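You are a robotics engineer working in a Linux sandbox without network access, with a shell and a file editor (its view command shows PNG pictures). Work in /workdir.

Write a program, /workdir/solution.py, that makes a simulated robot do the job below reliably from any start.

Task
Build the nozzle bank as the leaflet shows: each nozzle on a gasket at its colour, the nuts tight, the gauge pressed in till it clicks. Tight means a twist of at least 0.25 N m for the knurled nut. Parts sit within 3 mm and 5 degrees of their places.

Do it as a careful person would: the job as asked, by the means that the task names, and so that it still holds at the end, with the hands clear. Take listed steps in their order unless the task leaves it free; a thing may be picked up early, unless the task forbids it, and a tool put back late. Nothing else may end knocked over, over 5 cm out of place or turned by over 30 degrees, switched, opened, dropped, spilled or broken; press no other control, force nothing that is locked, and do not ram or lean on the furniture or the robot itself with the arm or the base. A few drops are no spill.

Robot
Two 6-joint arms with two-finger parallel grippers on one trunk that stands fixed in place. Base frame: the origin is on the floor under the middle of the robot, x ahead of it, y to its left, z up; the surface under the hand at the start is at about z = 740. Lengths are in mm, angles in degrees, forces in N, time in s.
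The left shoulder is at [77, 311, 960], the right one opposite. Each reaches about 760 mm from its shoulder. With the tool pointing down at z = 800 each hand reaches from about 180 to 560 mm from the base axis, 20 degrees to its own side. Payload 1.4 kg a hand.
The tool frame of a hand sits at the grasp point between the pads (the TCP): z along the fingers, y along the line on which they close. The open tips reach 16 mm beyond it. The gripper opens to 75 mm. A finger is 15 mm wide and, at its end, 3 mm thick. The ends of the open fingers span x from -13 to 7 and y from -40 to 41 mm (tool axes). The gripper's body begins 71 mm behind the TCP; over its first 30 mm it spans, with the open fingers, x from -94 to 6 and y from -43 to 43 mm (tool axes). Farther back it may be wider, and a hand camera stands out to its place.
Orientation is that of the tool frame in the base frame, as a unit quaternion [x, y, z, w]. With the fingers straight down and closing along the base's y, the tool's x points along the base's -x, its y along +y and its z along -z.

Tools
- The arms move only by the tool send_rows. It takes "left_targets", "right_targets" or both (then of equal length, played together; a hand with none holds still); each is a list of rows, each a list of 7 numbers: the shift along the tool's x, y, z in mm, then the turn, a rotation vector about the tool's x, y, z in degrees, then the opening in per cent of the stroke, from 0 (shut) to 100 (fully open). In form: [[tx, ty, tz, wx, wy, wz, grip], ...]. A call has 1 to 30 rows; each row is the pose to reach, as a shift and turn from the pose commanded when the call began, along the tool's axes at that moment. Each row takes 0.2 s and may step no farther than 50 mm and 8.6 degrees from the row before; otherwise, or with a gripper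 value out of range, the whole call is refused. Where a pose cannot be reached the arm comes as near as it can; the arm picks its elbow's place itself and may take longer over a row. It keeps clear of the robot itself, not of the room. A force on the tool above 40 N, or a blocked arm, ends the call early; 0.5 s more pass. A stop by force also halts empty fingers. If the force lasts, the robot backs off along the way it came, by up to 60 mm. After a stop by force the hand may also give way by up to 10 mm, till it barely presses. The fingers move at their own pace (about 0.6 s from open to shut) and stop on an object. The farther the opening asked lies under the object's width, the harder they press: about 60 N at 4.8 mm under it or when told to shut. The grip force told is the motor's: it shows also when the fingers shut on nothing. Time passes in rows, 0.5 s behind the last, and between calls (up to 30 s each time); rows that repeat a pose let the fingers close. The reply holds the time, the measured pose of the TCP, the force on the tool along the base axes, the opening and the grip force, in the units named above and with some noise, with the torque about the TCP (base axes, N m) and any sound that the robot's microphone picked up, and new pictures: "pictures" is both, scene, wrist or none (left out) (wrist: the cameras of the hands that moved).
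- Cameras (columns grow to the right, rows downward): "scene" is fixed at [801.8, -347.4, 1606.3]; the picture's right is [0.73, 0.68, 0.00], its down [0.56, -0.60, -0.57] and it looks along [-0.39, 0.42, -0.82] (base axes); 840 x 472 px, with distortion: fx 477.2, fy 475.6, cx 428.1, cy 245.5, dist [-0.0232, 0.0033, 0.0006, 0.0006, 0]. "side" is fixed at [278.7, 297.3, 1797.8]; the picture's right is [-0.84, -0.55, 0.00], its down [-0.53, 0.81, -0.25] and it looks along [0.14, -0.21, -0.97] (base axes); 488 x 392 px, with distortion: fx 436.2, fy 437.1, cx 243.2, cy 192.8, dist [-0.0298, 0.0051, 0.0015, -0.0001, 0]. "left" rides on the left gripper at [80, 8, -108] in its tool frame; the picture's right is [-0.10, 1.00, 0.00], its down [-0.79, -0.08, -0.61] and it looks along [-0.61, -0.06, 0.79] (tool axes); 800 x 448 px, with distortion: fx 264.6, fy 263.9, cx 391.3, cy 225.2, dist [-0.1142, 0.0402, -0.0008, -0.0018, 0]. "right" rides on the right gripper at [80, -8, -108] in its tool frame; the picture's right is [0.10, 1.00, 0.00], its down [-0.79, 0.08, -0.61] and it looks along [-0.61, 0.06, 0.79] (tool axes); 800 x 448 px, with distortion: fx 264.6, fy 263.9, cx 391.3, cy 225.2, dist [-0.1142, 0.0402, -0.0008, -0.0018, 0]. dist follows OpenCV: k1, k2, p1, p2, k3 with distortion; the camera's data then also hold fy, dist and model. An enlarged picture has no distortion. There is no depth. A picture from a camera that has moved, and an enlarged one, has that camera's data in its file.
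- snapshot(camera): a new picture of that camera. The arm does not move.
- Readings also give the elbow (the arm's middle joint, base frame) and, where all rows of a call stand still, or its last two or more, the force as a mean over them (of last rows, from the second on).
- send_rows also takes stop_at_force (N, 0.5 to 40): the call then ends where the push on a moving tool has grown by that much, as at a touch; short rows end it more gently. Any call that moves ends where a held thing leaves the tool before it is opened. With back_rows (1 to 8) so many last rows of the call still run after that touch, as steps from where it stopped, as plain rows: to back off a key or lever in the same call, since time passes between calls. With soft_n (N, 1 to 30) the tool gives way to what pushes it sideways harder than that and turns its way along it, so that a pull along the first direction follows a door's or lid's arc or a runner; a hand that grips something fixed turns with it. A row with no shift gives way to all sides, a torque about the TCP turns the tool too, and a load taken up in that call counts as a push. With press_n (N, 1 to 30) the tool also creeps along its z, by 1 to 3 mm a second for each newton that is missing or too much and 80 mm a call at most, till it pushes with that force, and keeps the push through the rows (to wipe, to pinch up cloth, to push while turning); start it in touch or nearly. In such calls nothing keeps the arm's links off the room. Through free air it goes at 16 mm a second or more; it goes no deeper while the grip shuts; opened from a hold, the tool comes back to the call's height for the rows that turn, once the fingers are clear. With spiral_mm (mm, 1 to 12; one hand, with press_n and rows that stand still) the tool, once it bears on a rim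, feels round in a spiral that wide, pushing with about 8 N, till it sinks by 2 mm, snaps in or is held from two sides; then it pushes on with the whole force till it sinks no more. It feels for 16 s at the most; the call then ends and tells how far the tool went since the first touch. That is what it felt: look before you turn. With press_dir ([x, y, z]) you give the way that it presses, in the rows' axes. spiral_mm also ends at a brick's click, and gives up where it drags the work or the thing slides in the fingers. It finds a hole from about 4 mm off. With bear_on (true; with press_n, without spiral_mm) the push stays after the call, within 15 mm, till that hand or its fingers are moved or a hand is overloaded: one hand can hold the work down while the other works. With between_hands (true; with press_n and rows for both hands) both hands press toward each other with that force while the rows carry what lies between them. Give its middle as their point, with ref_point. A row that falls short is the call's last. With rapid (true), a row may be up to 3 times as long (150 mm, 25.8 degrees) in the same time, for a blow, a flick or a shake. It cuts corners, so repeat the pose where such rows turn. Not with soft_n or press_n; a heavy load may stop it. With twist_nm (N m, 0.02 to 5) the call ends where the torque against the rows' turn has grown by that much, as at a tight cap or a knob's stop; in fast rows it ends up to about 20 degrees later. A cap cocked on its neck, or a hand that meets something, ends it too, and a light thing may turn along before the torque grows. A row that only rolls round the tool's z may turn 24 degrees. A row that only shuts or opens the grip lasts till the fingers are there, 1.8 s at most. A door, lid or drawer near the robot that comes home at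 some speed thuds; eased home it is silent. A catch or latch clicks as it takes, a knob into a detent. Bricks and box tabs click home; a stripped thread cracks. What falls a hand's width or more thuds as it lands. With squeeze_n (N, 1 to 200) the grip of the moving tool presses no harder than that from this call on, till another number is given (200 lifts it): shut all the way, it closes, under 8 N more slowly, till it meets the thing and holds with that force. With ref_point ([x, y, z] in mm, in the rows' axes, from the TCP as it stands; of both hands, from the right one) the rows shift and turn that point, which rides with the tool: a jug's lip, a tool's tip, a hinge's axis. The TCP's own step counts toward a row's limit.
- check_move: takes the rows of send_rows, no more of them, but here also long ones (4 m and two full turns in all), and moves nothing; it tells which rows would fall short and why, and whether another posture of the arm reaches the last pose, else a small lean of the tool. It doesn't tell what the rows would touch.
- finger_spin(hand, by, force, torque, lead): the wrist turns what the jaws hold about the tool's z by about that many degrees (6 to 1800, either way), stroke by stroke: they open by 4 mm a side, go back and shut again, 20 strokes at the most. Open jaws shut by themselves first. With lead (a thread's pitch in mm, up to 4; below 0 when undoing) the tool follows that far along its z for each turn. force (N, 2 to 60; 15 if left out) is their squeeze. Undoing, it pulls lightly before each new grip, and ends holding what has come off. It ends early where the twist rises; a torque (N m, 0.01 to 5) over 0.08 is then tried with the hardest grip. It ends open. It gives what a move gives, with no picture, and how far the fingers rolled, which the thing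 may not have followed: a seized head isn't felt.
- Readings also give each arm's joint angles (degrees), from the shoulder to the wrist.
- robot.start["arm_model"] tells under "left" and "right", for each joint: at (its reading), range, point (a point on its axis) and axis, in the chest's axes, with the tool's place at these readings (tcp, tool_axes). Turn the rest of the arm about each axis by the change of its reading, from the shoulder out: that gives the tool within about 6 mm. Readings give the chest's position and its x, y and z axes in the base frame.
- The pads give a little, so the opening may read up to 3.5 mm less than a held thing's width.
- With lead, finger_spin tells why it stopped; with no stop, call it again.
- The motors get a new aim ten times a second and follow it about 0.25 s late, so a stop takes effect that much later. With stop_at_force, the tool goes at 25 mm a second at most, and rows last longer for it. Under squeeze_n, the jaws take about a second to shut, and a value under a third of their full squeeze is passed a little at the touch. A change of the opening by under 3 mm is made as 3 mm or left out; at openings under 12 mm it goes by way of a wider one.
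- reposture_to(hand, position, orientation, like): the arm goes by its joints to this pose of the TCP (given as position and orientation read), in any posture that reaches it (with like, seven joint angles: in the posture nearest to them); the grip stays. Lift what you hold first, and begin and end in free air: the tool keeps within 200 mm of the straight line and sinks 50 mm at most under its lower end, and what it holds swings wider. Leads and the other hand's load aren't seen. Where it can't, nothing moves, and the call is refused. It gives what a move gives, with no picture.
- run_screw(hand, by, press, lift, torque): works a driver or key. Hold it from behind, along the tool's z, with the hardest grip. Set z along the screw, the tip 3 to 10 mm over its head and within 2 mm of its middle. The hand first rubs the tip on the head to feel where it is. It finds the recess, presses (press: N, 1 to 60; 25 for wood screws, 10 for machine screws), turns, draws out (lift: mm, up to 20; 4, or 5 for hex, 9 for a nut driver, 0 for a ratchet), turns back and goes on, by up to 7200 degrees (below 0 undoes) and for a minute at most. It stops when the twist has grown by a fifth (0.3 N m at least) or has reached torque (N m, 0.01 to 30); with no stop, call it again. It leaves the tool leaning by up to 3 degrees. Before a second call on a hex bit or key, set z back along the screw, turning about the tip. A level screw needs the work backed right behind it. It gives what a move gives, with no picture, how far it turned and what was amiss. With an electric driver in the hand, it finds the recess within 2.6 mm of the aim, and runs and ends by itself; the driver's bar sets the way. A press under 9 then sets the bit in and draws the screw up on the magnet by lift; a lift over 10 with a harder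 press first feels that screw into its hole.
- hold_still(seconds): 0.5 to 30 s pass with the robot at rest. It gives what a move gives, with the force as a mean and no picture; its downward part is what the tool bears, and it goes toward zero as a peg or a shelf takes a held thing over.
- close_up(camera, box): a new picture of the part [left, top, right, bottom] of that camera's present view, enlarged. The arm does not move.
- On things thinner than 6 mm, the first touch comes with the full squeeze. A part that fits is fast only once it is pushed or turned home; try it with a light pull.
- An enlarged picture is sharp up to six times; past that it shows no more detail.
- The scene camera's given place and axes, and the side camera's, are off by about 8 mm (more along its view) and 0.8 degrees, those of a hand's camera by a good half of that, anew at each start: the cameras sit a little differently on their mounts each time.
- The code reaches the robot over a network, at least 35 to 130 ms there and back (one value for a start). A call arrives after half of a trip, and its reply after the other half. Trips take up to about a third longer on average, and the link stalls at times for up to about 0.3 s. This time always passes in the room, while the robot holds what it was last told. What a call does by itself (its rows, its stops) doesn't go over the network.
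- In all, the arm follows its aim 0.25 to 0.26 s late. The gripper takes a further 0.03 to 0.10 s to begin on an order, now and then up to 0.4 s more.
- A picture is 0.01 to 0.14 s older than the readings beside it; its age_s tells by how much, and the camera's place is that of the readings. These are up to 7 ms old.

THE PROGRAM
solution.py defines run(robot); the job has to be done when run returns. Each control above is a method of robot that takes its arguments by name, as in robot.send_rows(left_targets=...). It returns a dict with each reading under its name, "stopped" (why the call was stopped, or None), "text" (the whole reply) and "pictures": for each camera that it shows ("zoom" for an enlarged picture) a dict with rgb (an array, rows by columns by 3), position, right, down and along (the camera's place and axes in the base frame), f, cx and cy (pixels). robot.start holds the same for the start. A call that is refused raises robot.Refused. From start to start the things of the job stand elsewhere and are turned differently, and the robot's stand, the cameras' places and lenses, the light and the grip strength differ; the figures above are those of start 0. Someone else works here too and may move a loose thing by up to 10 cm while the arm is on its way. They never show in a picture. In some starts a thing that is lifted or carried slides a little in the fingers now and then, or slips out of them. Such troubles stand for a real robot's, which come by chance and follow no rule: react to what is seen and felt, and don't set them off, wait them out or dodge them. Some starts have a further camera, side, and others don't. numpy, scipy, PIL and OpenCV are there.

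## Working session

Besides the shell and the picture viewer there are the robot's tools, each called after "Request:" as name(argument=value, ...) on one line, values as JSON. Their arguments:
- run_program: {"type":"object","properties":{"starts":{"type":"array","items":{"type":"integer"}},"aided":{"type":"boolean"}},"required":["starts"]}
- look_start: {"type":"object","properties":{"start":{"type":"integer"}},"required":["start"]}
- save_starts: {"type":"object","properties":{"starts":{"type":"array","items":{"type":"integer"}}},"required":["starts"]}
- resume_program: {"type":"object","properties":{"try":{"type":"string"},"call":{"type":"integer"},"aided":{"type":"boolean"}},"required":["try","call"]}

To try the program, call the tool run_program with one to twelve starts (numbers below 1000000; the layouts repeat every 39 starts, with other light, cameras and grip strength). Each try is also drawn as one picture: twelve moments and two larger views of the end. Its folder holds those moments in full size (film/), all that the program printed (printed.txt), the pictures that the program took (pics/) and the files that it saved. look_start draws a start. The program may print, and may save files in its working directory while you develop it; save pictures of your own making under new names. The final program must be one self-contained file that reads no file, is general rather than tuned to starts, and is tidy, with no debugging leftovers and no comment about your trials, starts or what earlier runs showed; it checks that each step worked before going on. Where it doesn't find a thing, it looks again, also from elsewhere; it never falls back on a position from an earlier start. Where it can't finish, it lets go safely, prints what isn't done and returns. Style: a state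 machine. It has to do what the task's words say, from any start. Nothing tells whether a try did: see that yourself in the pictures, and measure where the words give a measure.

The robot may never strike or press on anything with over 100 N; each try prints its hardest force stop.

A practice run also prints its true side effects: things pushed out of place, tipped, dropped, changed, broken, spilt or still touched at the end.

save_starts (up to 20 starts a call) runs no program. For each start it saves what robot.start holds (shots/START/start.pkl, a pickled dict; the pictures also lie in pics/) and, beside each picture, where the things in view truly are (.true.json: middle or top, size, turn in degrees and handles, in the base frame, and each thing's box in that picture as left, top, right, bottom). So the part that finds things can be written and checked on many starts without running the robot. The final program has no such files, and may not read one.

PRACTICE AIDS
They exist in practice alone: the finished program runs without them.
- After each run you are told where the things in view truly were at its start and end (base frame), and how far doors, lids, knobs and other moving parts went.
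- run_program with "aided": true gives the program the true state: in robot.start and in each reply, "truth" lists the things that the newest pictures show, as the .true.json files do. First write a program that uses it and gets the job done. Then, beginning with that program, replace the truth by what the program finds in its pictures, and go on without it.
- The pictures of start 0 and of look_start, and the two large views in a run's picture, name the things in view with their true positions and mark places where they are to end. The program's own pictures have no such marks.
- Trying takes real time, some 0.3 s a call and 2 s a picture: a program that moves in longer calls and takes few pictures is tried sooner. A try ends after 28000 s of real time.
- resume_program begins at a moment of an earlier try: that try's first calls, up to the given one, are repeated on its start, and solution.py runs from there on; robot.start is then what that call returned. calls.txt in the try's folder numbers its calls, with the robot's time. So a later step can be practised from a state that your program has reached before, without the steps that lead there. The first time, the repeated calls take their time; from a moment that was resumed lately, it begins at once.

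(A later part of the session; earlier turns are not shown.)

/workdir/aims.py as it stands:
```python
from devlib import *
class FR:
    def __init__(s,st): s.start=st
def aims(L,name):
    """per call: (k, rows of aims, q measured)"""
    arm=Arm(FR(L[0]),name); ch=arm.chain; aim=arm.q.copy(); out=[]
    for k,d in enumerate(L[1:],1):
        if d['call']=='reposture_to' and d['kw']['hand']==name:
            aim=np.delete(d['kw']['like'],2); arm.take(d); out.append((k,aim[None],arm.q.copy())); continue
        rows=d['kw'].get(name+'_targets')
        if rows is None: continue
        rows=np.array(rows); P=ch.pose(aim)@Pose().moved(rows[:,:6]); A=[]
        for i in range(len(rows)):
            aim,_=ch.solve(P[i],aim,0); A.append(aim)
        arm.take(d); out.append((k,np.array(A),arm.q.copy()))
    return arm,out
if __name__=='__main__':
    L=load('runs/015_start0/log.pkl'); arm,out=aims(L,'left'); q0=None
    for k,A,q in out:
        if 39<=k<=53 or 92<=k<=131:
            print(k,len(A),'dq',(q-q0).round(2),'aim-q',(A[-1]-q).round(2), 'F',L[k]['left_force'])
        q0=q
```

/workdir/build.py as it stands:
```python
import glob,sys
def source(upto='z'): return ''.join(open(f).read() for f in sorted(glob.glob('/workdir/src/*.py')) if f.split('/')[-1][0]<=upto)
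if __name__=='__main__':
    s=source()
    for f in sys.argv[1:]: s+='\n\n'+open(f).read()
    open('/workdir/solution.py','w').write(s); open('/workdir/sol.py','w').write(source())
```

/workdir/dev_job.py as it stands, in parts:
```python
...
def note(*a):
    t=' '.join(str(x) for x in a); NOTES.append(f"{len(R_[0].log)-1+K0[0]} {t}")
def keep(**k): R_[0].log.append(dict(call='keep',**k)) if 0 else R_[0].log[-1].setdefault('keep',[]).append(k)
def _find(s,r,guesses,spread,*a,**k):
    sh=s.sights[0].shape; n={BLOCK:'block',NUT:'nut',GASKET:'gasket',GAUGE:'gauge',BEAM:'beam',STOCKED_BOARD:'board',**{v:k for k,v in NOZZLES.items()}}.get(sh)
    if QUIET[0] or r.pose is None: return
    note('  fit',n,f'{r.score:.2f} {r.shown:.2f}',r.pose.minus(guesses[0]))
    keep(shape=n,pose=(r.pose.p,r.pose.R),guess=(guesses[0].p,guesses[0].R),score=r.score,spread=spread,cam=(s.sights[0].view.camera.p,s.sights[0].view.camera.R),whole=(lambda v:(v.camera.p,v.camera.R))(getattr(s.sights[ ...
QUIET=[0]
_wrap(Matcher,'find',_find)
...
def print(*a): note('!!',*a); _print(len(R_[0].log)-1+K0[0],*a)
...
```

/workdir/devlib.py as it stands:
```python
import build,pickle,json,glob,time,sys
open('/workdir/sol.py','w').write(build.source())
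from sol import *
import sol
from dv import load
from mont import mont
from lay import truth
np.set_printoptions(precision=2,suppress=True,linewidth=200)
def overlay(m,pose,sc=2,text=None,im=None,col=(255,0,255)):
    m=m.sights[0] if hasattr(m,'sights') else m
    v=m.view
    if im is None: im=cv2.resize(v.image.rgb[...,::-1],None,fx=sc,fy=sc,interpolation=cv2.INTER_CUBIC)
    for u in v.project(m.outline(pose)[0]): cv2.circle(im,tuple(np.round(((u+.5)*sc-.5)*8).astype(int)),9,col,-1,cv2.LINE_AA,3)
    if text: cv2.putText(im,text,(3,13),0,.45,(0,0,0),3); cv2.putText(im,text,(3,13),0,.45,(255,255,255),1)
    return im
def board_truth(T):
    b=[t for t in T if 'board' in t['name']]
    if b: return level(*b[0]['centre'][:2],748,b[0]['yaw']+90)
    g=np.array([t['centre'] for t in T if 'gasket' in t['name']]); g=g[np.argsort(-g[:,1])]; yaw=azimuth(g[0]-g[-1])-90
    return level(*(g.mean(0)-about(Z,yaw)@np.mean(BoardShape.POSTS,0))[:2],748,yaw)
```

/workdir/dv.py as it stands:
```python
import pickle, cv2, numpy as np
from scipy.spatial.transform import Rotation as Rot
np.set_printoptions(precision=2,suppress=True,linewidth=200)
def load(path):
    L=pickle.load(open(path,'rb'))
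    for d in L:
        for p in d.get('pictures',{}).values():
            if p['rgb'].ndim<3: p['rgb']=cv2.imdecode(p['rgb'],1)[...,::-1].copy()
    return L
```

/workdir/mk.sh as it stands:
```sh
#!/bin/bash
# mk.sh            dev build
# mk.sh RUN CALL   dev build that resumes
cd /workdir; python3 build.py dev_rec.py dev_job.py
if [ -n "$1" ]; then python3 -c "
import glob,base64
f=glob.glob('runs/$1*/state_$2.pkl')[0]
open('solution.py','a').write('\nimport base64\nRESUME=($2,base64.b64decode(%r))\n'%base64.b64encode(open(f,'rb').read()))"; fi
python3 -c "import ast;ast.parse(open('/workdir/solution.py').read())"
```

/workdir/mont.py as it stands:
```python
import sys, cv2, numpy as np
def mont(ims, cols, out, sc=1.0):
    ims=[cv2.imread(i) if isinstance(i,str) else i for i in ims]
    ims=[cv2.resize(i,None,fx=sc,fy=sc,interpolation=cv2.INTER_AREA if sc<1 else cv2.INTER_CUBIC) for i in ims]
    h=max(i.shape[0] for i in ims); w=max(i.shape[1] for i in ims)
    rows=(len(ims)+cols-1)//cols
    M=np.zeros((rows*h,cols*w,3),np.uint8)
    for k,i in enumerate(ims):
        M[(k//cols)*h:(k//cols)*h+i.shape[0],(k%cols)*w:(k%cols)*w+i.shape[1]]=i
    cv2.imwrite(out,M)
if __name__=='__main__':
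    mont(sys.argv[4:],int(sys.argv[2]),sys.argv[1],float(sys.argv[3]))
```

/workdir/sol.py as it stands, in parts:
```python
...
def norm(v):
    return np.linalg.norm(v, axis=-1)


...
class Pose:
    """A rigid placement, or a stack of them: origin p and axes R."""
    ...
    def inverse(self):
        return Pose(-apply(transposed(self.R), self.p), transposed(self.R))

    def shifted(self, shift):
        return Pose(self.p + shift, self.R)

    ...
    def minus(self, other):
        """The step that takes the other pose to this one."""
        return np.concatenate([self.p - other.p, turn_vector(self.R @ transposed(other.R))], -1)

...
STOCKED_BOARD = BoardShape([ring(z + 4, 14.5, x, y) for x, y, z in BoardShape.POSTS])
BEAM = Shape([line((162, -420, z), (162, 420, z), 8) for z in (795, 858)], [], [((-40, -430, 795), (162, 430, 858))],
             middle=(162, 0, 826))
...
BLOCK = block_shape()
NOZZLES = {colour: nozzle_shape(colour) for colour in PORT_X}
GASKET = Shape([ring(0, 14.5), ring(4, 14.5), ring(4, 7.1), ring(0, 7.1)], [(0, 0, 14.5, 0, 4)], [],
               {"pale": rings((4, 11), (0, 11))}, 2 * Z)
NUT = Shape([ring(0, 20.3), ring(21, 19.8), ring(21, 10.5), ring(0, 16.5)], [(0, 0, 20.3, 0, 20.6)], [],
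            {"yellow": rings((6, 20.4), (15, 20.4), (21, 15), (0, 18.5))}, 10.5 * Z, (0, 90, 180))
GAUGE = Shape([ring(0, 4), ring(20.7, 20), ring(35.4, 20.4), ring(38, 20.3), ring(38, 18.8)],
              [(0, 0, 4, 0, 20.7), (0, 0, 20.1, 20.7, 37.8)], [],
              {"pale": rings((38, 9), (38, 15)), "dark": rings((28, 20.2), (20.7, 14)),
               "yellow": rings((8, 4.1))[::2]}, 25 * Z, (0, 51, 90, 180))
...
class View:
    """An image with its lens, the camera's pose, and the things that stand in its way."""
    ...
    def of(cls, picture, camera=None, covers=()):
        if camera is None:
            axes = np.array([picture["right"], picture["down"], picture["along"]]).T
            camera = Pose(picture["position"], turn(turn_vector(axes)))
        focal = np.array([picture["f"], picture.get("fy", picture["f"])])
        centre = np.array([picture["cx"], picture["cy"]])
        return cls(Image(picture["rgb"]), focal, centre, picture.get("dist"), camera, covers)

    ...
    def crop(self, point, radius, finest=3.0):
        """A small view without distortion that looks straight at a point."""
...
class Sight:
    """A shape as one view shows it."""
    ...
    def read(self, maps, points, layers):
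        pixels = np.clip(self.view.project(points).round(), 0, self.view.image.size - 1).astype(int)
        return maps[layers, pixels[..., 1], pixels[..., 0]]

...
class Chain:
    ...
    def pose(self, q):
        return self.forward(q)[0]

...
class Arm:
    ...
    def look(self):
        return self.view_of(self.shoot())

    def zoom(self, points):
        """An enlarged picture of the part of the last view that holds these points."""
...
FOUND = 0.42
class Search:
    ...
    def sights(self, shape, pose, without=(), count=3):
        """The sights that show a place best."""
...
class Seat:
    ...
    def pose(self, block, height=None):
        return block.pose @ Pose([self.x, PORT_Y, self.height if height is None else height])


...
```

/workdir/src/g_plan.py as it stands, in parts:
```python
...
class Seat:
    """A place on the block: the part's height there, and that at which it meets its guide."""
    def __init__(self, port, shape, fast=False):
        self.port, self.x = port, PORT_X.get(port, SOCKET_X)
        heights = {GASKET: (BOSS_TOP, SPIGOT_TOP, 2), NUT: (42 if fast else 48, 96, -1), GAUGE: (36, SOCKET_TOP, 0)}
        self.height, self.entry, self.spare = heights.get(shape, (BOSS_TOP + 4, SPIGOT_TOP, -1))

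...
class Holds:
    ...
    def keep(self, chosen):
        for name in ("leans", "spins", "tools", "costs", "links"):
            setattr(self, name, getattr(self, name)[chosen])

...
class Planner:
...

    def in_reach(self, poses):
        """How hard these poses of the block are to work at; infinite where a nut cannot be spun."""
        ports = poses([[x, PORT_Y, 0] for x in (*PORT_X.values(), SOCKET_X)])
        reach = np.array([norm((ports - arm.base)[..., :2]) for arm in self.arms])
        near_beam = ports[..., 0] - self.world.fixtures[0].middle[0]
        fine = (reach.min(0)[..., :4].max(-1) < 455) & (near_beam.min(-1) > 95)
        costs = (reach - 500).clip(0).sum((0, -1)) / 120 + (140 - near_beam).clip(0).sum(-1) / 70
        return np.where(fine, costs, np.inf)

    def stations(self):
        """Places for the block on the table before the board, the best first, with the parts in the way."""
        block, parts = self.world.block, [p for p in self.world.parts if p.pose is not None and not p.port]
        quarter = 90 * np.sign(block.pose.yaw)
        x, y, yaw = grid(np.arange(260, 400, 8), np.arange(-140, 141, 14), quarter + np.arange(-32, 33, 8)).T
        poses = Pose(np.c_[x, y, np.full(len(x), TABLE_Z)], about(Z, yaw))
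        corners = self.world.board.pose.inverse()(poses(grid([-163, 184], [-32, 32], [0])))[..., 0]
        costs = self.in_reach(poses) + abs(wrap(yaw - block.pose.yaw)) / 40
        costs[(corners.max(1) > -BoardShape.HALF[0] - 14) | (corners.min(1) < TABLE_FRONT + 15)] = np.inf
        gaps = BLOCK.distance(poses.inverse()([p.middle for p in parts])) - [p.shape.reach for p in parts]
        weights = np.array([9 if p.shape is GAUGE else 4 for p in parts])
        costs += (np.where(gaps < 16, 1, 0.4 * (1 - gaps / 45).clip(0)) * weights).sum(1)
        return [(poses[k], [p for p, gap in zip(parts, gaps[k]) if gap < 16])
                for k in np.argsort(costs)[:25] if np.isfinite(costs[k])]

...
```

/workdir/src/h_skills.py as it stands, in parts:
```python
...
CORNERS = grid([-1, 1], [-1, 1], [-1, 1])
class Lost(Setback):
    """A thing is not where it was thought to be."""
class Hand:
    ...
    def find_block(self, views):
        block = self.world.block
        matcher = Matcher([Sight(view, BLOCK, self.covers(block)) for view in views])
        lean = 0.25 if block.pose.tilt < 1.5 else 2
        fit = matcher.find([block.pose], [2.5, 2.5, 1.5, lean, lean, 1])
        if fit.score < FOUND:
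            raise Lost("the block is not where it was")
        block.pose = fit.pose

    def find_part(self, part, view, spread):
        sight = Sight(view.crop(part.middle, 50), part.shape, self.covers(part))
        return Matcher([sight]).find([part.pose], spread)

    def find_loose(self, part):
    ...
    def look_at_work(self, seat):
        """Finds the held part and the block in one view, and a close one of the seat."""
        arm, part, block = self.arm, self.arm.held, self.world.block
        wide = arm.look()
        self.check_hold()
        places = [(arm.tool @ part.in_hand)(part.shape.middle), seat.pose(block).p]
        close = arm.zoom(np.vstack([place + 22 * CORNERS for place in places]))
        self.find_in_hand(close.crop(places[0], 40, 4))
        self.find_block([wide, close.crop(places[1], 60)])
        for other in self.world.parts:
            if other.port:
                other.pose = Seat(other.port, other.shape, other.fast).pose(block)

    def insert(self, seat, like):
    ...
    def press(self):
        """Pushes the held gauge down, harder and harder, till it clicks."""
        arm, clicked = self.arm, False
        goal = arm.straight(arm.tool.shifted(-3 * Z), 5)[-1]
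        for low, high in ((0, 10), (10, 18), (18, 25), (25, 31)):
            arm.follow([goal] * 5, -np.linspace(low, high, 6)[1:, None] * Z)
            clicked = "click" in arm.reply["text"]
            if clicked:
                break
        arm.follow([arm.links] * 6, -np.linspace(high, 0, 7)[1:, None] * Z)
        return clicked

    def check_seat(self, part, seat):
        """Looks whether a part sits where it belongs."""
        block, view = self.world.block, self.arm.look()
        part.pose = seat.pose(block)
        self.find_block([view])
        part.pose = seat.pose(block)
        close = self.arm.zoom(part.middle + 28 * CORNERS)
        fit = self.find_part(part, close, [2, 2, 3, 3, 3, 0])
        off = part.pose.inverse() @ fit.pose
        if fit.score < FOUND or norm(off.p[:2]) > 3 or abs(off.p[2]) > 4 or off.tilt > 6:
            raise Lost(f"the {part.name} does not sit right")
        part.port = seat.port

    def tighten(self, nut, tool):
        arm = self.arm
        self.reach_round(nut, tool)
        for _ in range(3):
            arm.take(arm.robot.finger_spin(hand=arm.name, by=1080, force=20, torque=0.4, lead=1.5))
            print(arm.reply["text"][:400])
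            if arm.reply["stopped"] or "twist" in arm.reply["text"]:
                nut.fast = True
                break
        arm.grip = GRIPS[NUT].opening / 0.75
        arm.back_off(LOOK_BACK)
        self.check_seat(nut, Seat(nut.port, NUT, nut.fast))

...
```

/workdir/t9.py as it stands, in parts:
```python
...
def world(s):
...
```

View /workdir/runs/016_start0/film.png

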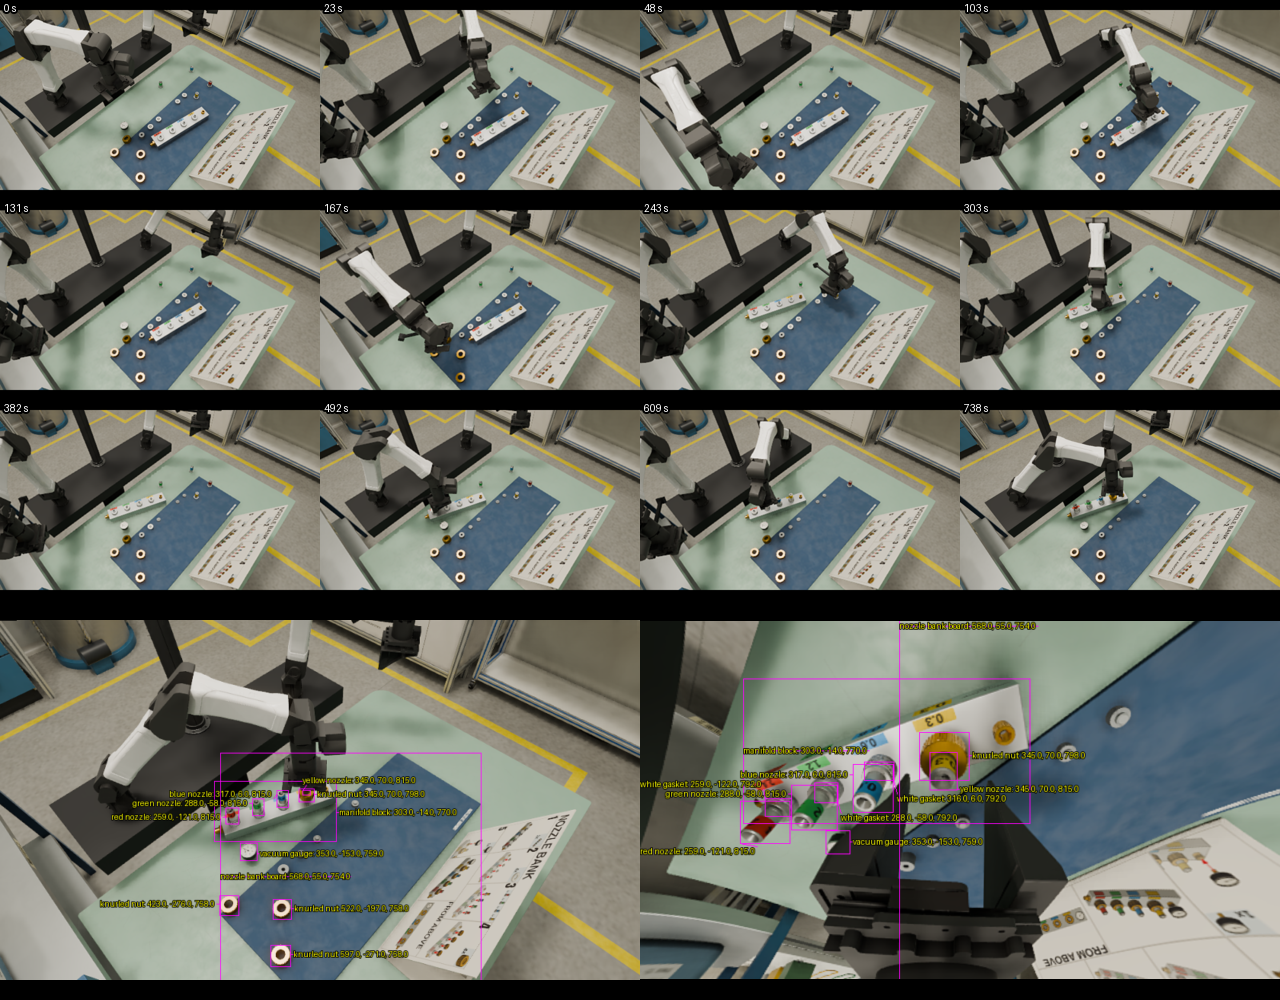

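```bash
cd /workdir; ls -la --time-style=full-iso runs/016_start0 | awk '{print $7,$9,$5}' | sort | head -30; cat > t10.py <<'E'
from aims import *
L=load('runs/016_start0/log.pkl'); arm,out=aims(L,'left'); q0=None
print(arm.chain.low,arm.chain.high)
for k,A,q in out:
    if 46<=k<=50 or 96<=k<=103 or 306<=k<=314:
        print(k,len(A),'q',q.round(1),'aim-q',(A[-1]-q).round(2), 'F',L[k]['left_force'],L[k]['left_position'])
ims=[]
for k in (128,263,353,365):
    d=L[k]; p=list(d['pictures'].values())[0]; ims.append(p['rgb'][...,::-1])
mont(ims,2,'v/a.png',0.8)
E
python3 t10.py
```

```text
  
00:00:00.000000000 calls.txt 7866
00:00:00.000000000 film.png 1519500
00:10:42.719358627 .. 4096
00:10:42.727053811 solution.py 92769
00:12:41.460128018 state_38.pkl 18620
00:15:13.551614021 state_88.pkl 18766
00:16:17.036652363 state_105.pkl 18766
00:17:02.484270600 state_128.pkl 18774
00:17:48.071644264 state_151.pkl 18780
00:18:38.093985964 state_173.pkl 18787
00:20:27.249721448 state_221.pkl 18787
00:21:36.098668679 state_246.pkl 18792
00:22:07.627853302 state_263.pkl 18796
00:23:01.399327070 state_285.pkl 18800
00:23:34.512274623 state_301.pkl 18804
00:24:45.211703255 state_317.pkl 18804
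00:25:33.816556113 state_341.pkl 18808
00:26:29.374565601 pics 12288
00:26:29.467318181 printed.txt 538
00:26:29.499318179 log.pkl 54597582
00:26:29.506476099 notes.txt 6440
00:26:53.207317167 film 4096
00:26:53.247317165 . 4096
[-148.  -88.    2.  -88.    2. -118.] [173. 118. 175.  88. 178. 118.]
46 6 q [25.6 69.  37.6 51.5 93.2 11.1] aim-q [ 0.15  1.17 -0.73  0.63  0.07 -0.02] F [1.8, -1.1, 0.4] [572.4, 55.4, 802.5]
47 3 q [25.6 69.4 36.9 52.1 93.2 11.2] aim-q [ 0.14  0.76  0.02  0.09  0.05 -0.08] F [-0.3, 1.0, 2.0] [572.3, 55.3, 802.1]
48 19 q [25.4 69.  36.4 59.1 93.4 11.8] aim-q [  0.39 -12.43  -4.94  -3.72   0.06  -0.27] F [2.8, -0.9, -4.5] [549.3, 68.5, 804.1]
49 3 q [25.5 68.3 37.1 57.6 93.6 11.7] aim-q [  0.33 -11.73  -5.64  -2.21  -0.17  -0.2 ] F [8.5, -3.6, -1.8] [554.1, 66.4, 807.8]
50 7 q [25.6 60.3 40.8 58.9 93.6 11.7] aim-q [  0.51 -12.89  -0.94  -2.82   0.05   0.06] F [8.8, -4.1, 0.2] [550.1, 66.8, 861.3]
96 5 q [25.  70.8 33.2 61.3 91.6 11.3] aim-q [ 0.03  1.21 -0.13 -0.78 -0.09  0.09] F [-6.4, 2.9, 1.9] [548.6, 68.0, 801.9]
97 3 q [24.9 71.1 32.6 61.6 91.7 11.4] aim-q [ 0.05  0.91  0.48 -1.08 -0.23  0.05] F [-0.6, -0.1, 2.2] [549.3, 68.3, 802.0]
98 19 q [24.9 66.4 28.8 70.1 91.9 11.4] aim-q [ 0.15 -7.14 -2.14 -2.32 -0.64  0.21] F [0.5, 0.3, -16.3] [539.7, 73.4, 859.3]
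99 1 q [24.9 66.5 28.8 70.1 91.9 11.4] aim-q [ 0.14 -7.14 -2.14 -2.31 -0.64  0.2 ] F [-0.1, 0.0, -16.2] [539.7, 73.3, 859.3]
100 25 q [50.4 28.8 95.1 42.6 95.7 25.7] aim-q [ 0.19 -5.46 -2.74 -2.   -0.63  0.65] F [7.4, -8.7, -16.0] [314.4, -11.1, 860.7]
101 1 q [50.3 28.8 95.1 42.6 95.6 25.7] aim-q [ 0.21 -5.49 -2.77 -1.99 -0.58  0.66] F [4.5, -5.7, -16.5] [314.3, -11.0, 860.4]
102 22 q [ 50.4  35.1 101.5  29.9  95.1  25.7] aim-q [ 0.06  0.49  0.13 -0.6  -0.19  0.12] F [0.8, -0.1, 1.5] [312.6, -11.9, 795.0]
103 3 q [ 50.3  35.1 101.5  30.   95.1  25.7] aim-q [ 0.11  0.51  0.16 -0.64 -0.18  0.14] F [0.4, 0.6, -0.4] [312.9, -11.7, 795.2]
306 5 q [ 51.2  43.9  86.5  46.   87.5 -12.9] aim-q [ 0.12  0.92  0.33 -0.56  0.06 -0.23] F [2.3, -1.0, 3.2] [312.9, -10.7, 794.2]
307 3 q [ 51.2  43.9  86.5  45.9  87.5 -13. ] aim-q [ 0.18  0.9   0.32 -0.46  0.09 -0.15] F [-2.5, 2.4, 2.6] [313.4, -10.7, 794.0]
308 30 q [ 50.9  38.   71.5  68.   87.6 -13.2] aim-q [ 0.1  -7.25 -4.14  4.    0.2   0.12] F [0.5, -0.7, -21.8] [315.2, -9.1, 900.2]
309 2 q [ 50.9  38.   70.4  69.1  87.6 -13.2] aim-q [ 0.05 -7.28 -4.07  3.97  0.21  0.09] F [-0.9, 2.5, -23.4] [315.3, -9.7, 905.2]
310 1 q [ 50.9  38.   70.4  69.1  87.6 -13.2] aim-q [ 0.04 -7.24 -4.06  3.98  0.2   0.08] F [0.7, 0.4, -22.4] [315.3, -9.8, 905.5]
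311 4 q [ 49.6  33.6  74.9  67.6  88.4 -14.1] aim-q [-0.28 -7.11 -2.35  2.49  0.37 -0.44] F [1.9, -2.9, -20.2] [318.0, 5.7, 916.5]
312 1 q [ 49.6  33.5  74.9  67.6  88.4 -14.2] aim-q [-0.27 -7.05 -2.39  2.52  0.36 -0.39] F [4.3, -5.9, -18.9] [318.1, 5.8, 916.7]
313 30 q [ 49.7  41.1  91.4  43.5  87.8 -14. ] aim-q [ 0.1  -2.1  -1.06  0.57  0.25  0.06] F [-1.1, 2.0, -7.1] [314.7, 5.9, 794.9]
314 4 q [ 49.8  41.1  91.4  43.3  87.8 -13.9] aim-q [ 0.07 -0.05  0.03 -0.41  0.1   0.01] F [1.0, -0.6, -0.2] [314.6, 5.5, 794.3]
```

View /workdir/v/a.png

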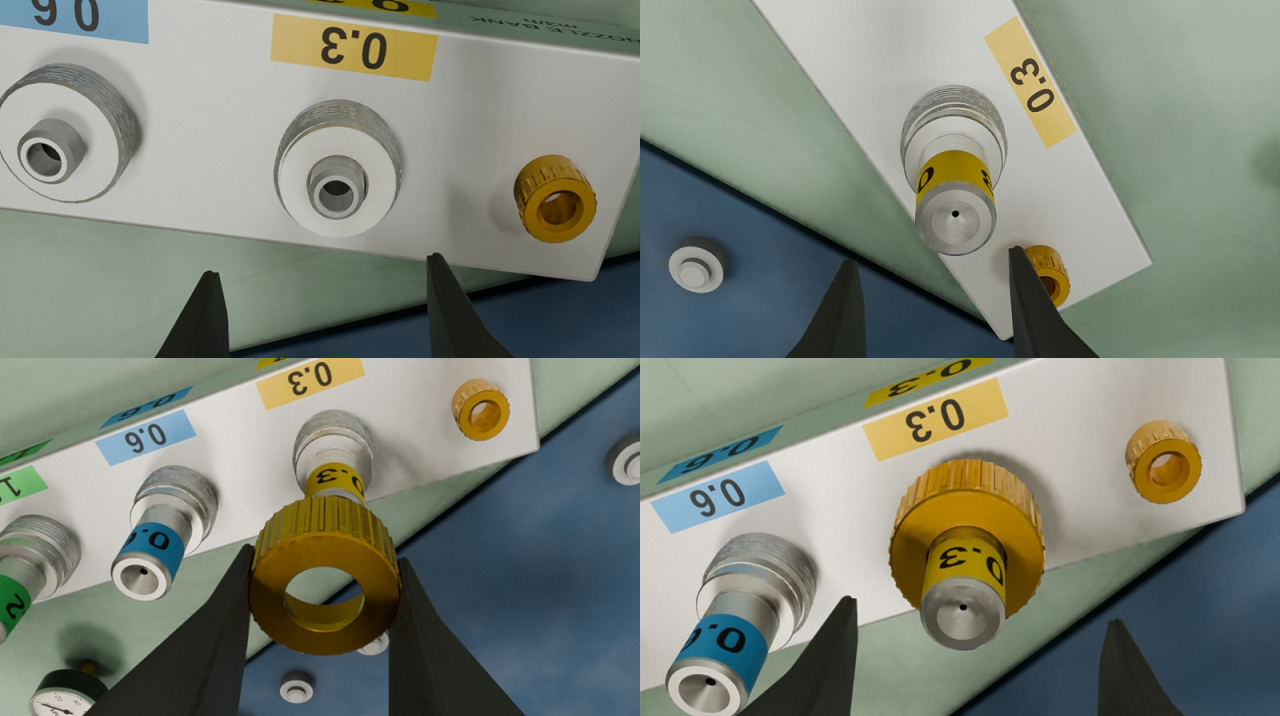

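```bash
cd /workdir; cat > t11.py <<'E'
from devlib import *
L=load('runs/016_start0/log.pkl')
SH={'gasket':GASKET,'nut':NUT,**NOZZLES,'block':BLOCK}
ims=[]
for k in (128,151,263,341,365):
    d=L[k]; p=d['pictures']['zoom']; kp=d['keep'][-1]; sh=SH[kp['shape']]
    v=View.of(p,Pose(*kp['whole'])); pose=Pose(*kp['guess'])
    if sh is NUT: pose=pose.shifted(-0.5*Z)
    B=Pose(*L[k-1]['keep'][-1]['pose'])
    c=v.crop(pose(sh.middle),30,7)
    im=overlay(Sight(c,BLOCK,[(sh,pose)]),B,1,col=(255,0,0))
    ims.append(overlay(Sight(c,sh),pose,1,f"{k} {kp['score']:.2f}",im=im,col=(0,0,255)))
    print(k,B.p,B.tilt,p['f'],c.image.size)
mont(ims,3,'v/a.png',1.0)
E
python3 t11.py
```

```text
128 [308.46 -29.81 740.44] 0.3052118914349721 921.4 [389 389]
151 [307.6  -30.18 741.04] 0.3260785571273747 879.0 [375 375]
263 [308.68 -30.57 738.87] 0.8287077270915173 860.9 [359 359]
341 [308.4  -15.81 741.77] 0.26914488744408444 870.6 [371 371]
365 [307.17 -12.84 740.95] 0.2323174865942314 851.3 [353 353]
```

View /workdir/v/a.png

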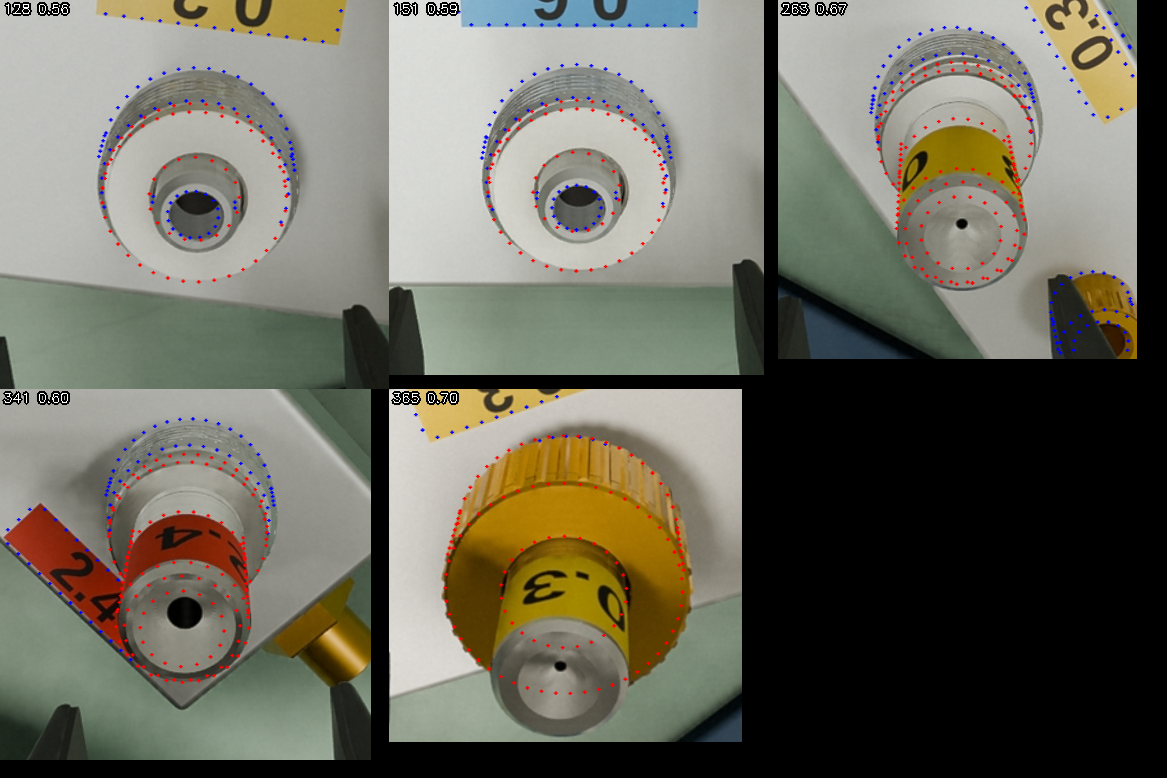

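```bash
cd /workdir; sed -n '/^173 PICK/,/^181 REC/p' runs/016_start0/notes.txt; python3 - <<'E'
p='src/h_skills.py'; s=open(p).read()
a=s.index('    def check_seat('); b=s.index('    def tighten(')
s=s[:a]+'''    def check_seat(self, part, seat):
        """Looks whether a part sits where it belongs."""
        block, wide = self.world.block, self.arm.look()
        part.pose = seat.pose(block)
        close = self.arm.zoom(part.middle + 28 * CORNERS)
        self.find_block([wide, close.crop(part.middle, 60)])
        part.pose = seat.pose(block)
        fit = self.find_part(part, close, [0.3, 0.3, 3, 2, 2, 0])
        off = part.pose.inverse() @ fit.pose
        print('seat', part.name, round(fit.score, 2), off.p, round(off.tilt, 1))
        if fit.score < FOUND or norm(off.p[:2]) > 3 or abs(off.p[2]) > 7 or off.tilt > 6:
            raise Lost(f"the {part.name} does not sit right")
        part.port = seat.port

'''+s[b:]
s=s.replace("""        block.pose = fit.pose

    def find_part""","""        block.pose = fit.pose
        for part in self.world.parts:
            if part.port:
                part.pose = Seat(part.port, part.shape, part.fast).pose(block)

    def find_part""")
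s=s.replace("""        for other in self.world.parts:
            if other.port:
                other.pose = Seat(other.port, other.shape, other.fast).pose(block)
""","")
s=s.replace('print(arm.reply["text"][:400])','print(arm.reply["stopped"], arm.reply["text"][:700])')
s=s.replace("""            clicked = "click" in arm.reply["text"]
""","""            clicked = "click" in arm.reply["text"]
            print('press', high, clicked, (self.world.block.pose.inverse() @ arm.tool @ arm.held.in_hand).p, arm.reply[arm.name + '_force'])
""")
open(p,'w').write(s)
p='src/g_plan.py'; s=open(p).read()
s=s.replace("def in_reach(self, poses):","def in_reach(self, poses, spare=0):").replace("max(-1) < 455) & (near_beam.min(-1) > 95)","max(-1) < 465 - spare) & (near_beam.min(-1) > 85 + spare)").replace("costs = self.in_reach(poses) +","costs = self.in_reach(poses, 12) +")
s=s.replace("NUT: (42 if fast else 48, 96, -1)","NUT: (42 if fast else 47.5, 96, -1)")
open(p,'w').write(s)
p='dev_job.py'; s=open(p).read()
a=s.index("def _find("); b=s.index("QUIET=[0]")
s=s[:a]+'''NAMES={BLOCK:'block',NUT:'nut',GASKET:'gasket',GAUGE:'gauge',BEAM:'beam',STOCKED_BOARD:'board',**{v:k for k,v in NOZZLES.items()}}
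def _cov(cs): return [(NAMES.get(sh) or 2*sh.half,p.p,p.R) for sh,p in cs]
def _view(v):
    d=dict(focal=v.focal,centre=v.centre,dist=v.distortion,cam=(v.camera.p,v.camera.R),covers=_cov(v.covers),rgb=cv2.imencode('.png',v.image.rgb)[1] if v.image.size[0]!=800 else None,size=v.image.size)
    if hasattr(v,'whole'): d['whole']=_view(v.whole)
    return d
def _find(s,r,guesses,spread,*a,**k):
    n=NAMES.get(s.sights[0].shape)
    if QUIET[0] or r.pose is None: return
    note('  fit',n,f'{r.score:.2f} {r.shown:.2f}',r.pose.minus(guesses[0]))
    keep(shape=n,pose=(r.pose.p,r.pose.R),guess=(guesses[0].p,guesses[0].R),score=r.score,spread=spread,sights=[(_view(x.view),_cov(x.covers)) for x in s.sights])
'''+s[b:]
open(p,'w').write(s)
E
./mk.sh 016 341
```

```text
173 PICK gasket
176   fit gasket 0.69 1.00 [-0.2 -0.   1.8 -0.4 -2.9 -0. ]
180   settle [-1.7 -1.7 -4.4]
181 !! Setback: the fingers did not get round the gasket
181 RECOVER gasket
```

Request:
resume_program(try="016_start0", call=341, aided=true)

```text
start 0: the program ran to its end; ended at 1469 s after 210 calls; force stops 1, the hardest at 40 N; side effects: nb nozzle2 on the floor; picture: runs/017_start0/film.png
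truly, at the start (base frame, mm): manifold block middle [567.0, 34.0, 778.0], turned -104.0 degrees; white gasket middle [450.0, 223.0, 759.0], turned -90.0 degrees; yellow nozzle middle [507.0, 263.0, 769.0], turned 171.0 degrees; white gasket middle [450.0, 161.0, 759.0], turned -90.0 degrees; blue nozzle middle [351.0, 421.0, 761.0], turned 52.0 degrees; white gasket middle [450.0, 2.0, 759.0], turned -90.0 degrees; green nozzle middle [291.0, 188.0, 761.0], turned 130.0 degrees; white gasket middle [450.0, -60.0, 759.0], turned -90.0 degrees; red nozzle middle [513.0, 393.0, 769.0], turned 28.0 degrees; knurled nut middle [414.0, -191.0, 758.0], turned 2.0 degrees; knurled nut middle [423.0, -276.0, 758.0], turned 81.0 degrees; knurled nut middle [522.0, -197.0, 758.0], turned -90.0 degrees; knurled nut middle [597.0, -271.0, 758.0], turned 143.0 degrees; vacuum gauge middle [353.0, -153.0, 759.0], turned -28.0 degrees; nozzle bank board middle [568.0, 55.0, 754.0], turned -90.0 degrees
truly, at the end (base frame, mm): manifold block middle [304.0, -15.0, 770.0], turned -115.0 degrees; white gasket middle [346.0, 69.0, 792.0], turned -104.0 degrees; yellow nozzle middle [346.0, 69.0, 815.0], turned -151.0 degrees; white gasket middle [317.0, 6.0, 792.0], turned -111.0 degrees; blue nozzle middle [389.0, -140.0, 752.0], turned 22.0 degrees; white gasket middle [289.0, -58.0, 792.0], turned -149.0 degrees; green nozzle middle [55.0, -995.0, 12.0], turned -20.0 degrees; white gasket middle [260.0, -122.0, 792.0], turned -9.0 degrees; red nozzle middle [38.0, -177.0, 58.0], turned 29.0 degrees; knurled nut middle [346.0, 69.0, 798.0], turned -144.0 degrees; knurled nut middle [259.0, -122.0, 798.0], turned -54.0 degrees; knurled nut middle [317.0, 5.0, 798.0], turned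 -104.0 degrees; knurled nut middle [288.0, -59.0, 798.0], turned 110.0 degrees; vacuum gauge middle [370.0, 121.0, 797.0], turned 178.0 degrees; gas meter middle [240.0, -735.0, 940.0], turned 180.0 degrees; dust cap middle [305.0, -750.0, 1075.0], turned -180.0 degrees
t_force: [-1.1, -0.4, 0.2]
left_moment: [0.0, 0.01, -0.02]
left_grip_width: 53.6
left_finger_force: 0.1
left_joint angles: [-37.6, 10.4, 0.0, 93.4, 76.7, 90.4, -2.8]
left_elbow: [114.0, 341.0, 1220.0]
right_position: [289.7, -64.5, 789.6]
right_orientation: [0.636, 0.772, -0.012, -0.012]
right_force: [1.9, 1.7, 3.4]
right_moment: [-0.18, 0.05, 0.02]
right_grip_width: 40.0
right_finger_force: 18.1
right_joint angles: [38.4, 24.1, 0.0, 122.5, 35.0, 88.9, 117.3]
right_elbow: [160.1, -221.0, 1201.1]
chest position: [0.0, -0.1, 960.0]
chest axes: [[1.0, 0.0, 0.0001], [0.0, 1.0, 0.0], [-0.0001, 
443 seat nut 0.62 [-0.6 -0.2  6.1] 0.6
461 seat nut 0.59 [-0.4 -0.7  1.9] 0.4
468 None time_s: 1270.7
left_position: [274.7, 469.4, 979.5]
left_orientation: [-0.3, 0.954, 0.002, -0.006]
left_force: [-0.1, -0.5, 0.0]
left_mean force: [-0.11, 0.12, -0.02]
left_moment: [0.03, -0.03, 0.0]
left_grip_width: 53.6
left_finger_force: 0.1
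left_joint angles: [-37.6, 10.5, 0.0, 93.4, 76.8, 90.4, -2.7]
left_elbow: [114.0, 341.0, 1220.0]
right_position: [258.8, -128.4, 791.1]
right_orientation: [0.676, 0.737, -0.029, -0.006]
right_force: [-0.9, 0.6, 0.6]
right_mean force: [-0.82, 0.44, 0.97]
right_moment: [0.01, -0.02, 0.06]
right_grip_width: 75.0
right_finger_force: 0.1
right_joint angles: [32.3, 13.5, 0.0, 137.2, 32.6, 90.2, 117.4]
right_elbow: [129.0, -256.1, 1216.9]
chest position: [0.0
469 the arm has no room for the strokes time_s: 1301.5
left_position: [274.7, 469.4, 979.5]
left_orientation: [-0.3, 0.954, 0.001, -0.007]
left_force: [0.0, -0.3, -0.7]
left_moment: [-0.01, -0.02, -0.02]
left_grip_width: 53.6
left_finger_force: 0.0
left_joint angles: [-37.6, 10.5, 0.0, 93.4, 76.8, 90.4, -2.7]
left_elbow: [114.0, 341.0, 1220.0]
right_position: [259.3, -130.1, 790.6]
right_orientation: [0.683, 0.73, -0.026, -0.017]
right_force: [2.4, 2.5, 0.3]
right_moment: [-0.14, 0.1, 0.01]
right_grip_width: 40.0
right_finger_force: 17.6
right_joint angles: [31.2, 13.6, 0.0, 137.6, 32.2, 88.9, 117.3]
right_elbow: [130.1, -258.0, 1217.1]
chest position: [0.0, -0.1, 960.0]
chest axes: [[1.0, 0.0, 0.0], [0.0, 1.0, 0.0], [0.0, 0.0, 1.
473 seat nut 0.63 [-0.6 -0.1  6.3] 1.0
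479 Setback: the fingers did not get round the gauge
542 press 10 False [-138.6    4.7   38.9] [1.1, -2.1, 10.3]
543 press 18 False [-138.3    4.3   37.2] [-1.5, -2.9, 16.5]
544 press 25 False [-138.9    3.8   36. ] [0.1, -1.7, 24.7]
545 press 31 False [-138.9    1.7   34.5] [3.5, -3.0, 29.0]
550 seat gauge 0.55 [-1.   0.6  3.1] 2.2
```

```bash
cd /workdir; cat > t10.py <<'E'
from devlib import *
L=load('runs/017_start0/log.pkl')
for k,d in enumerate(L):
    if d['call']=='finger_spin':
        h=d['kw']['hand']; print(k+341,h,d['time_s']-L[k-1]['time_s'],L[k-1][h+'_position'],L[k-1][h+'_joint angles'][-1],'->',d[h+'_position'],d[h+'_joint angles'][-1],d[h+'_grip_width'],d['stopped'])
        print('    ',[l for l in d['text'].split('\n') if not l.startswith(('left_','right_','chest','time_s'))], {a:b for a,b in d.items() if not a.startswith(('left_','right_','chest','time_s','text','kw','pictures','truth','call','keep'))})
E
python3 t10.py | cut -c1-700; grep -v 'fit b\|settle\|^left\|^right\|^chest' runs/017_start0/notes.txt | cut -c1-140 | head -90
```

```text
373 left 75.0 [343.9, 69.1, 812.1] -2.0 -> [341.6, 74.1, 804.9] -117.6 74.3 None
     ['stops so far: 1, the hardest at 40 N', 'fingers rolled: 103.0', 'strokes: 5'] {'stopped': None, 'stops so far': '1, the hardest at 40 N', 'fingers rolled': 103.0, 'strokes': 5}
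374 left 62.39999999999998 [341.6, 74.1, 804.9] -117.6 -> [342.0, 66.7, 800.9] -117.6 74.5 None
     ['stops so far: 1, the hardest at 40 N', 'fingers rolled: 3.0', 'strokes: 3'] {'stopped': None, 'stops so far': '1, the hardest at 40 N', 'fingers rolled': 3.0, 'strokes': 3}
375 left 29.700000000000045 [342.0, 66.7, 800.9] -117.6 -> [338.8, 65.5, 792.2] -117.3 40.5 the arm has no room for the strokes
     ['stops so far: 1, the hardest at 40 N', 'fingers rolled: 3.0', 'strokes: 3', 'stopped: the arm has no room for the strokes'] {'stopped': 'the arm has no room for the strokes', 'stops so far': '1, the hardest at 40 N', 'fingers rolled': 3.0, 'strokes': 3}
408 right 57.0 [320.5, -0.2, 812.1] -2.8 -> [319.2, -0.1, 789.7] 117.4 40.7 the arm has no room for the strokes
     ['heard: thud, thud, thud', 'stops so far: 1, the hardest at 40 N', 'fingers rolled: 103.0', 'strokes: 5', 'stopped: the arm has no room for the strokes'] {'stopped': 'the arm has no room for the strokes', 'heard': 'thud, thud, thud', 'stops so far': '1, the hardest at 40 N', 'fingers rolled': 103.0, 'strokes': 5}
439 right 55.600000000000136 [289.1, -66.0, 809.5] 2.8 -> [289.7, -64.5, 789.6] 117.3 40.0 the arm has no room for the strokes
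     ['heard: thud, thud', 'stops so far: 1, the hardest at 40 N', 'fingers rolled: 103.0', 'strokes: 5', 'stopped: the arm has no room for the strokes'] {'stopped': 'the arm has no room for the strokes', 'heard': 'thud, thud', 'stops so far': '1, the hardest at 40 N', 'fingers rolled': 103.0, 'strokes': 5}
468 right 72.40000000000009 [259.3, -130.1, 810.9] -0.9 -> [258.8, -128.4, 791.1] 117.4 75.0 None
     ['stops so far: 1, the hardest at 40 N', 'fingers rolled: 103.0', 'strokes: 5'] {'stopped': None, 'stops so far': '1, the hardest at 40 N', 'fingers rolled': 103.0, 'strokes': 5}
469 right 30.799999999999955 [258.8, -128.4, 791.1] 117.4 -> [259.3, -130.1, 790.6] 117.3 40.0 the arm has no room for the strokes
     ['stops so far: 1, the hardest at 40 N', 'fingers rolled: 3.0', 'strokes: 3', 'stopped: the arm has no room for the strokes'] {'stopped': 'the arm has no room for the strokes', 'stops so far': '1, the hardest at 40 N', 'fingers rolled': 3.0, 'strokes': 3}
341 PICK nut
345   fit nut 0.58 1.00 [-2.1  0.6  0.8  2.1  2.2  0. ]
348   round right nut 24 [-0.1 -1.2  0.6]
349   shut 40.7 20.3
350 FIT nut
353   fit nut 0.51 1.00 [-1.6  0.   0.6  0.9 -3.2 -0. ]
362   insert yellow 3.0 [-1.9 -1.5  2. ]
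366   fit nut 0.59 0.82 [-0.6  0.8  2.8  0.2  0.   0. ]
366 !! seat nut 0.59 [-0.5 -0.9  2.8] 0.2
366 TIGHTEN nut
369   fit nut 0.69 0.78 [ 0.8 -0.2  1.7 -1.1  0.4  0. ]
372   round left nut 0 [0.4 0.3 1.1]
373 !! None time_s: 832.0
374 !! None time_s: 894.4
375 !! the arm has no room for the strokes time_s: 924.1
st
379   fit nut 0.61 0.82 [ 0.4  0.   6.4 -1.2  2.   0. ]
379 !! seat nut 0.61 [-0.2  0.4  6.4] 2.3
379 PICK nut
383   fit nut 0.57 1.00 [ 0.5  0.3  2.8 -2.3 -2.1 -0. ]
388   round right nut 0 [-0.4  1.9  0.8]
389   shut 40.5 23.7
390 FIT nut
393   fit nut 0.59 1.00 [-0.5  0.3 -2.1 -0.2 -1.6 -0. ]
398   insert blue 2.7 [-0.4 -0.3  1.7]
402   fit nut 0.64 0.82 [-0.5 -0.4  1.8  0.2 -0.2 -0. ]
402 !! seat nut 0.64 [ 0.5 -0.3  1.8] 0.3
402 TIGHTEN nut
404   fit nut 0.75 0.83 [ 0.5  0.3  1.8  2.7 -1.8  0. ]
407   round right nut 0 [1.  0.4 0.5]
408 !! the arm has no room for the strokes time_s: 1041.2
412   fit nut 0.61 0.83 [-0.5 -0.1  5.1 -0.5  0.8 -0. ]
412 !! seat nut 0.61 [ 0.3 -0.4  5.1] 0.9
412 PICK nut
414   fit nut 0.58 1.00 [ 0.2 -1.4  1.7 -1.6 -2.9  0. ]
419   round right nut 18 [ 1.7 -0.8 -0.4]
420   shut 40.2 24.1
421 FIT nut
424   fit nut 0.68 1.00 [-1.4  0.3 -2.2 -0.2 -0.5 -0. ]
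429   insert green 0.6 [ 0.2  0.5 -0.4]
433   fit nut 0.56 0.83 [-0.3 -0.3  0.5  0.5  0.1  0. ]
433 !! seat nut 0.56 [ 0.4 -0.1  0.5] 0.5
433 TIGHTEN nut
435   fit nut 0.74 0.83 [-1.2 -1.7  2.3  2.1 -0.9 -0. ]
438   round right nut 0 [-0.4  0.3 -0.9]
439 !! the arm has no room for the strokes time_s: 1149.9
443   fit nut 0.62 0.82 [ 0.   0.7  6.1  0.3 -0.5  0. ]
443 !! seat nut 0.62 [-0.6 -0.2  6.1] 0.6
443 PICK nut
445   fit nut 0.62 1.00 [-0.9  0.3  2.  -0.1 -1.2 -0. ]
449   round right nut 0 [-0.7 -1.1 -0.4]
450   shut 40.2 23.7
451 FIT nut
454   fit nut 0.62 1.00 [-1.8  0.5 -0.8 -0.5 -0.3 -0.2]
457   insert red 1.1 [-1.   0.3  0.1]
461   fit nut 0.59 0.83 [-0.5  0.7  1.9  0.1 -0.4 -0. ]
461 !! seat nut 0.59 [-0.4 -0.7  1.9] 0.4
461 TIGHTEN nut
463   fit nut 0.73 0.82 [-0.7 -0.9  2.2  0.4 -0.4  0. ]
467   round right nut 0 [-1.5  0.6  0.5]
468 !! None time_s: 1270.7
469 !! the arm has no room for the strokes time_s: 1301.5
473   fit nut 0.63 0.82 [ 0.1  0.5  6.3 -0.1 -1.  -0. ]
473 !! seat nut 0.63 [-0.6 -0.1  6.3] 1.0
473 PICK gauge
476   fit gauge 0.54 1.00 [-0.2 -0.2  0.6 -0.5  0.3 -0. ]
479 !! Setback: the fingers did not get round the gauge
479 RECOVER gauge
481 SURVEY 
518   missing [] [9, 9]
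518 PICK gauge
521   fit gauge 0.54 1.00 [ 0.3  0.1  0.1 -0.5  0.4  0. ]
526   round left gauge 6 [-0.1 -0.6  0.4]
527   shut 39.3 60.0
528 FIT gauge
532   fit gauge 0.61 1.00 [ 2.   0.1 -1.8  0.2  1.6  0.1]
541   insert socket 4.5 [0.2 0.5 4.5]
542 !! press 10 False [-138.6    4.7   38.9] [1.1, -2.1, 10.3]
543 !! press 18 False [-138.3    4.3   37.2] [-1.5, -2.9, 16.5]
544 !! press 25 False [-138.9    3.8   36. ] [0.1, -1.7, 24.7]
545 !! press 31 False [-138.9    1.7   34.5] [3.5, -3.0, 29.0]
550   fit gauge 0.55 1.00 [ 1.   0.7  3.1  0.3 -2.1  0. ]
550 !! seat gauge 0.55 [-1.   0.6  3.1] 2.2
550 FINISH gauge
```

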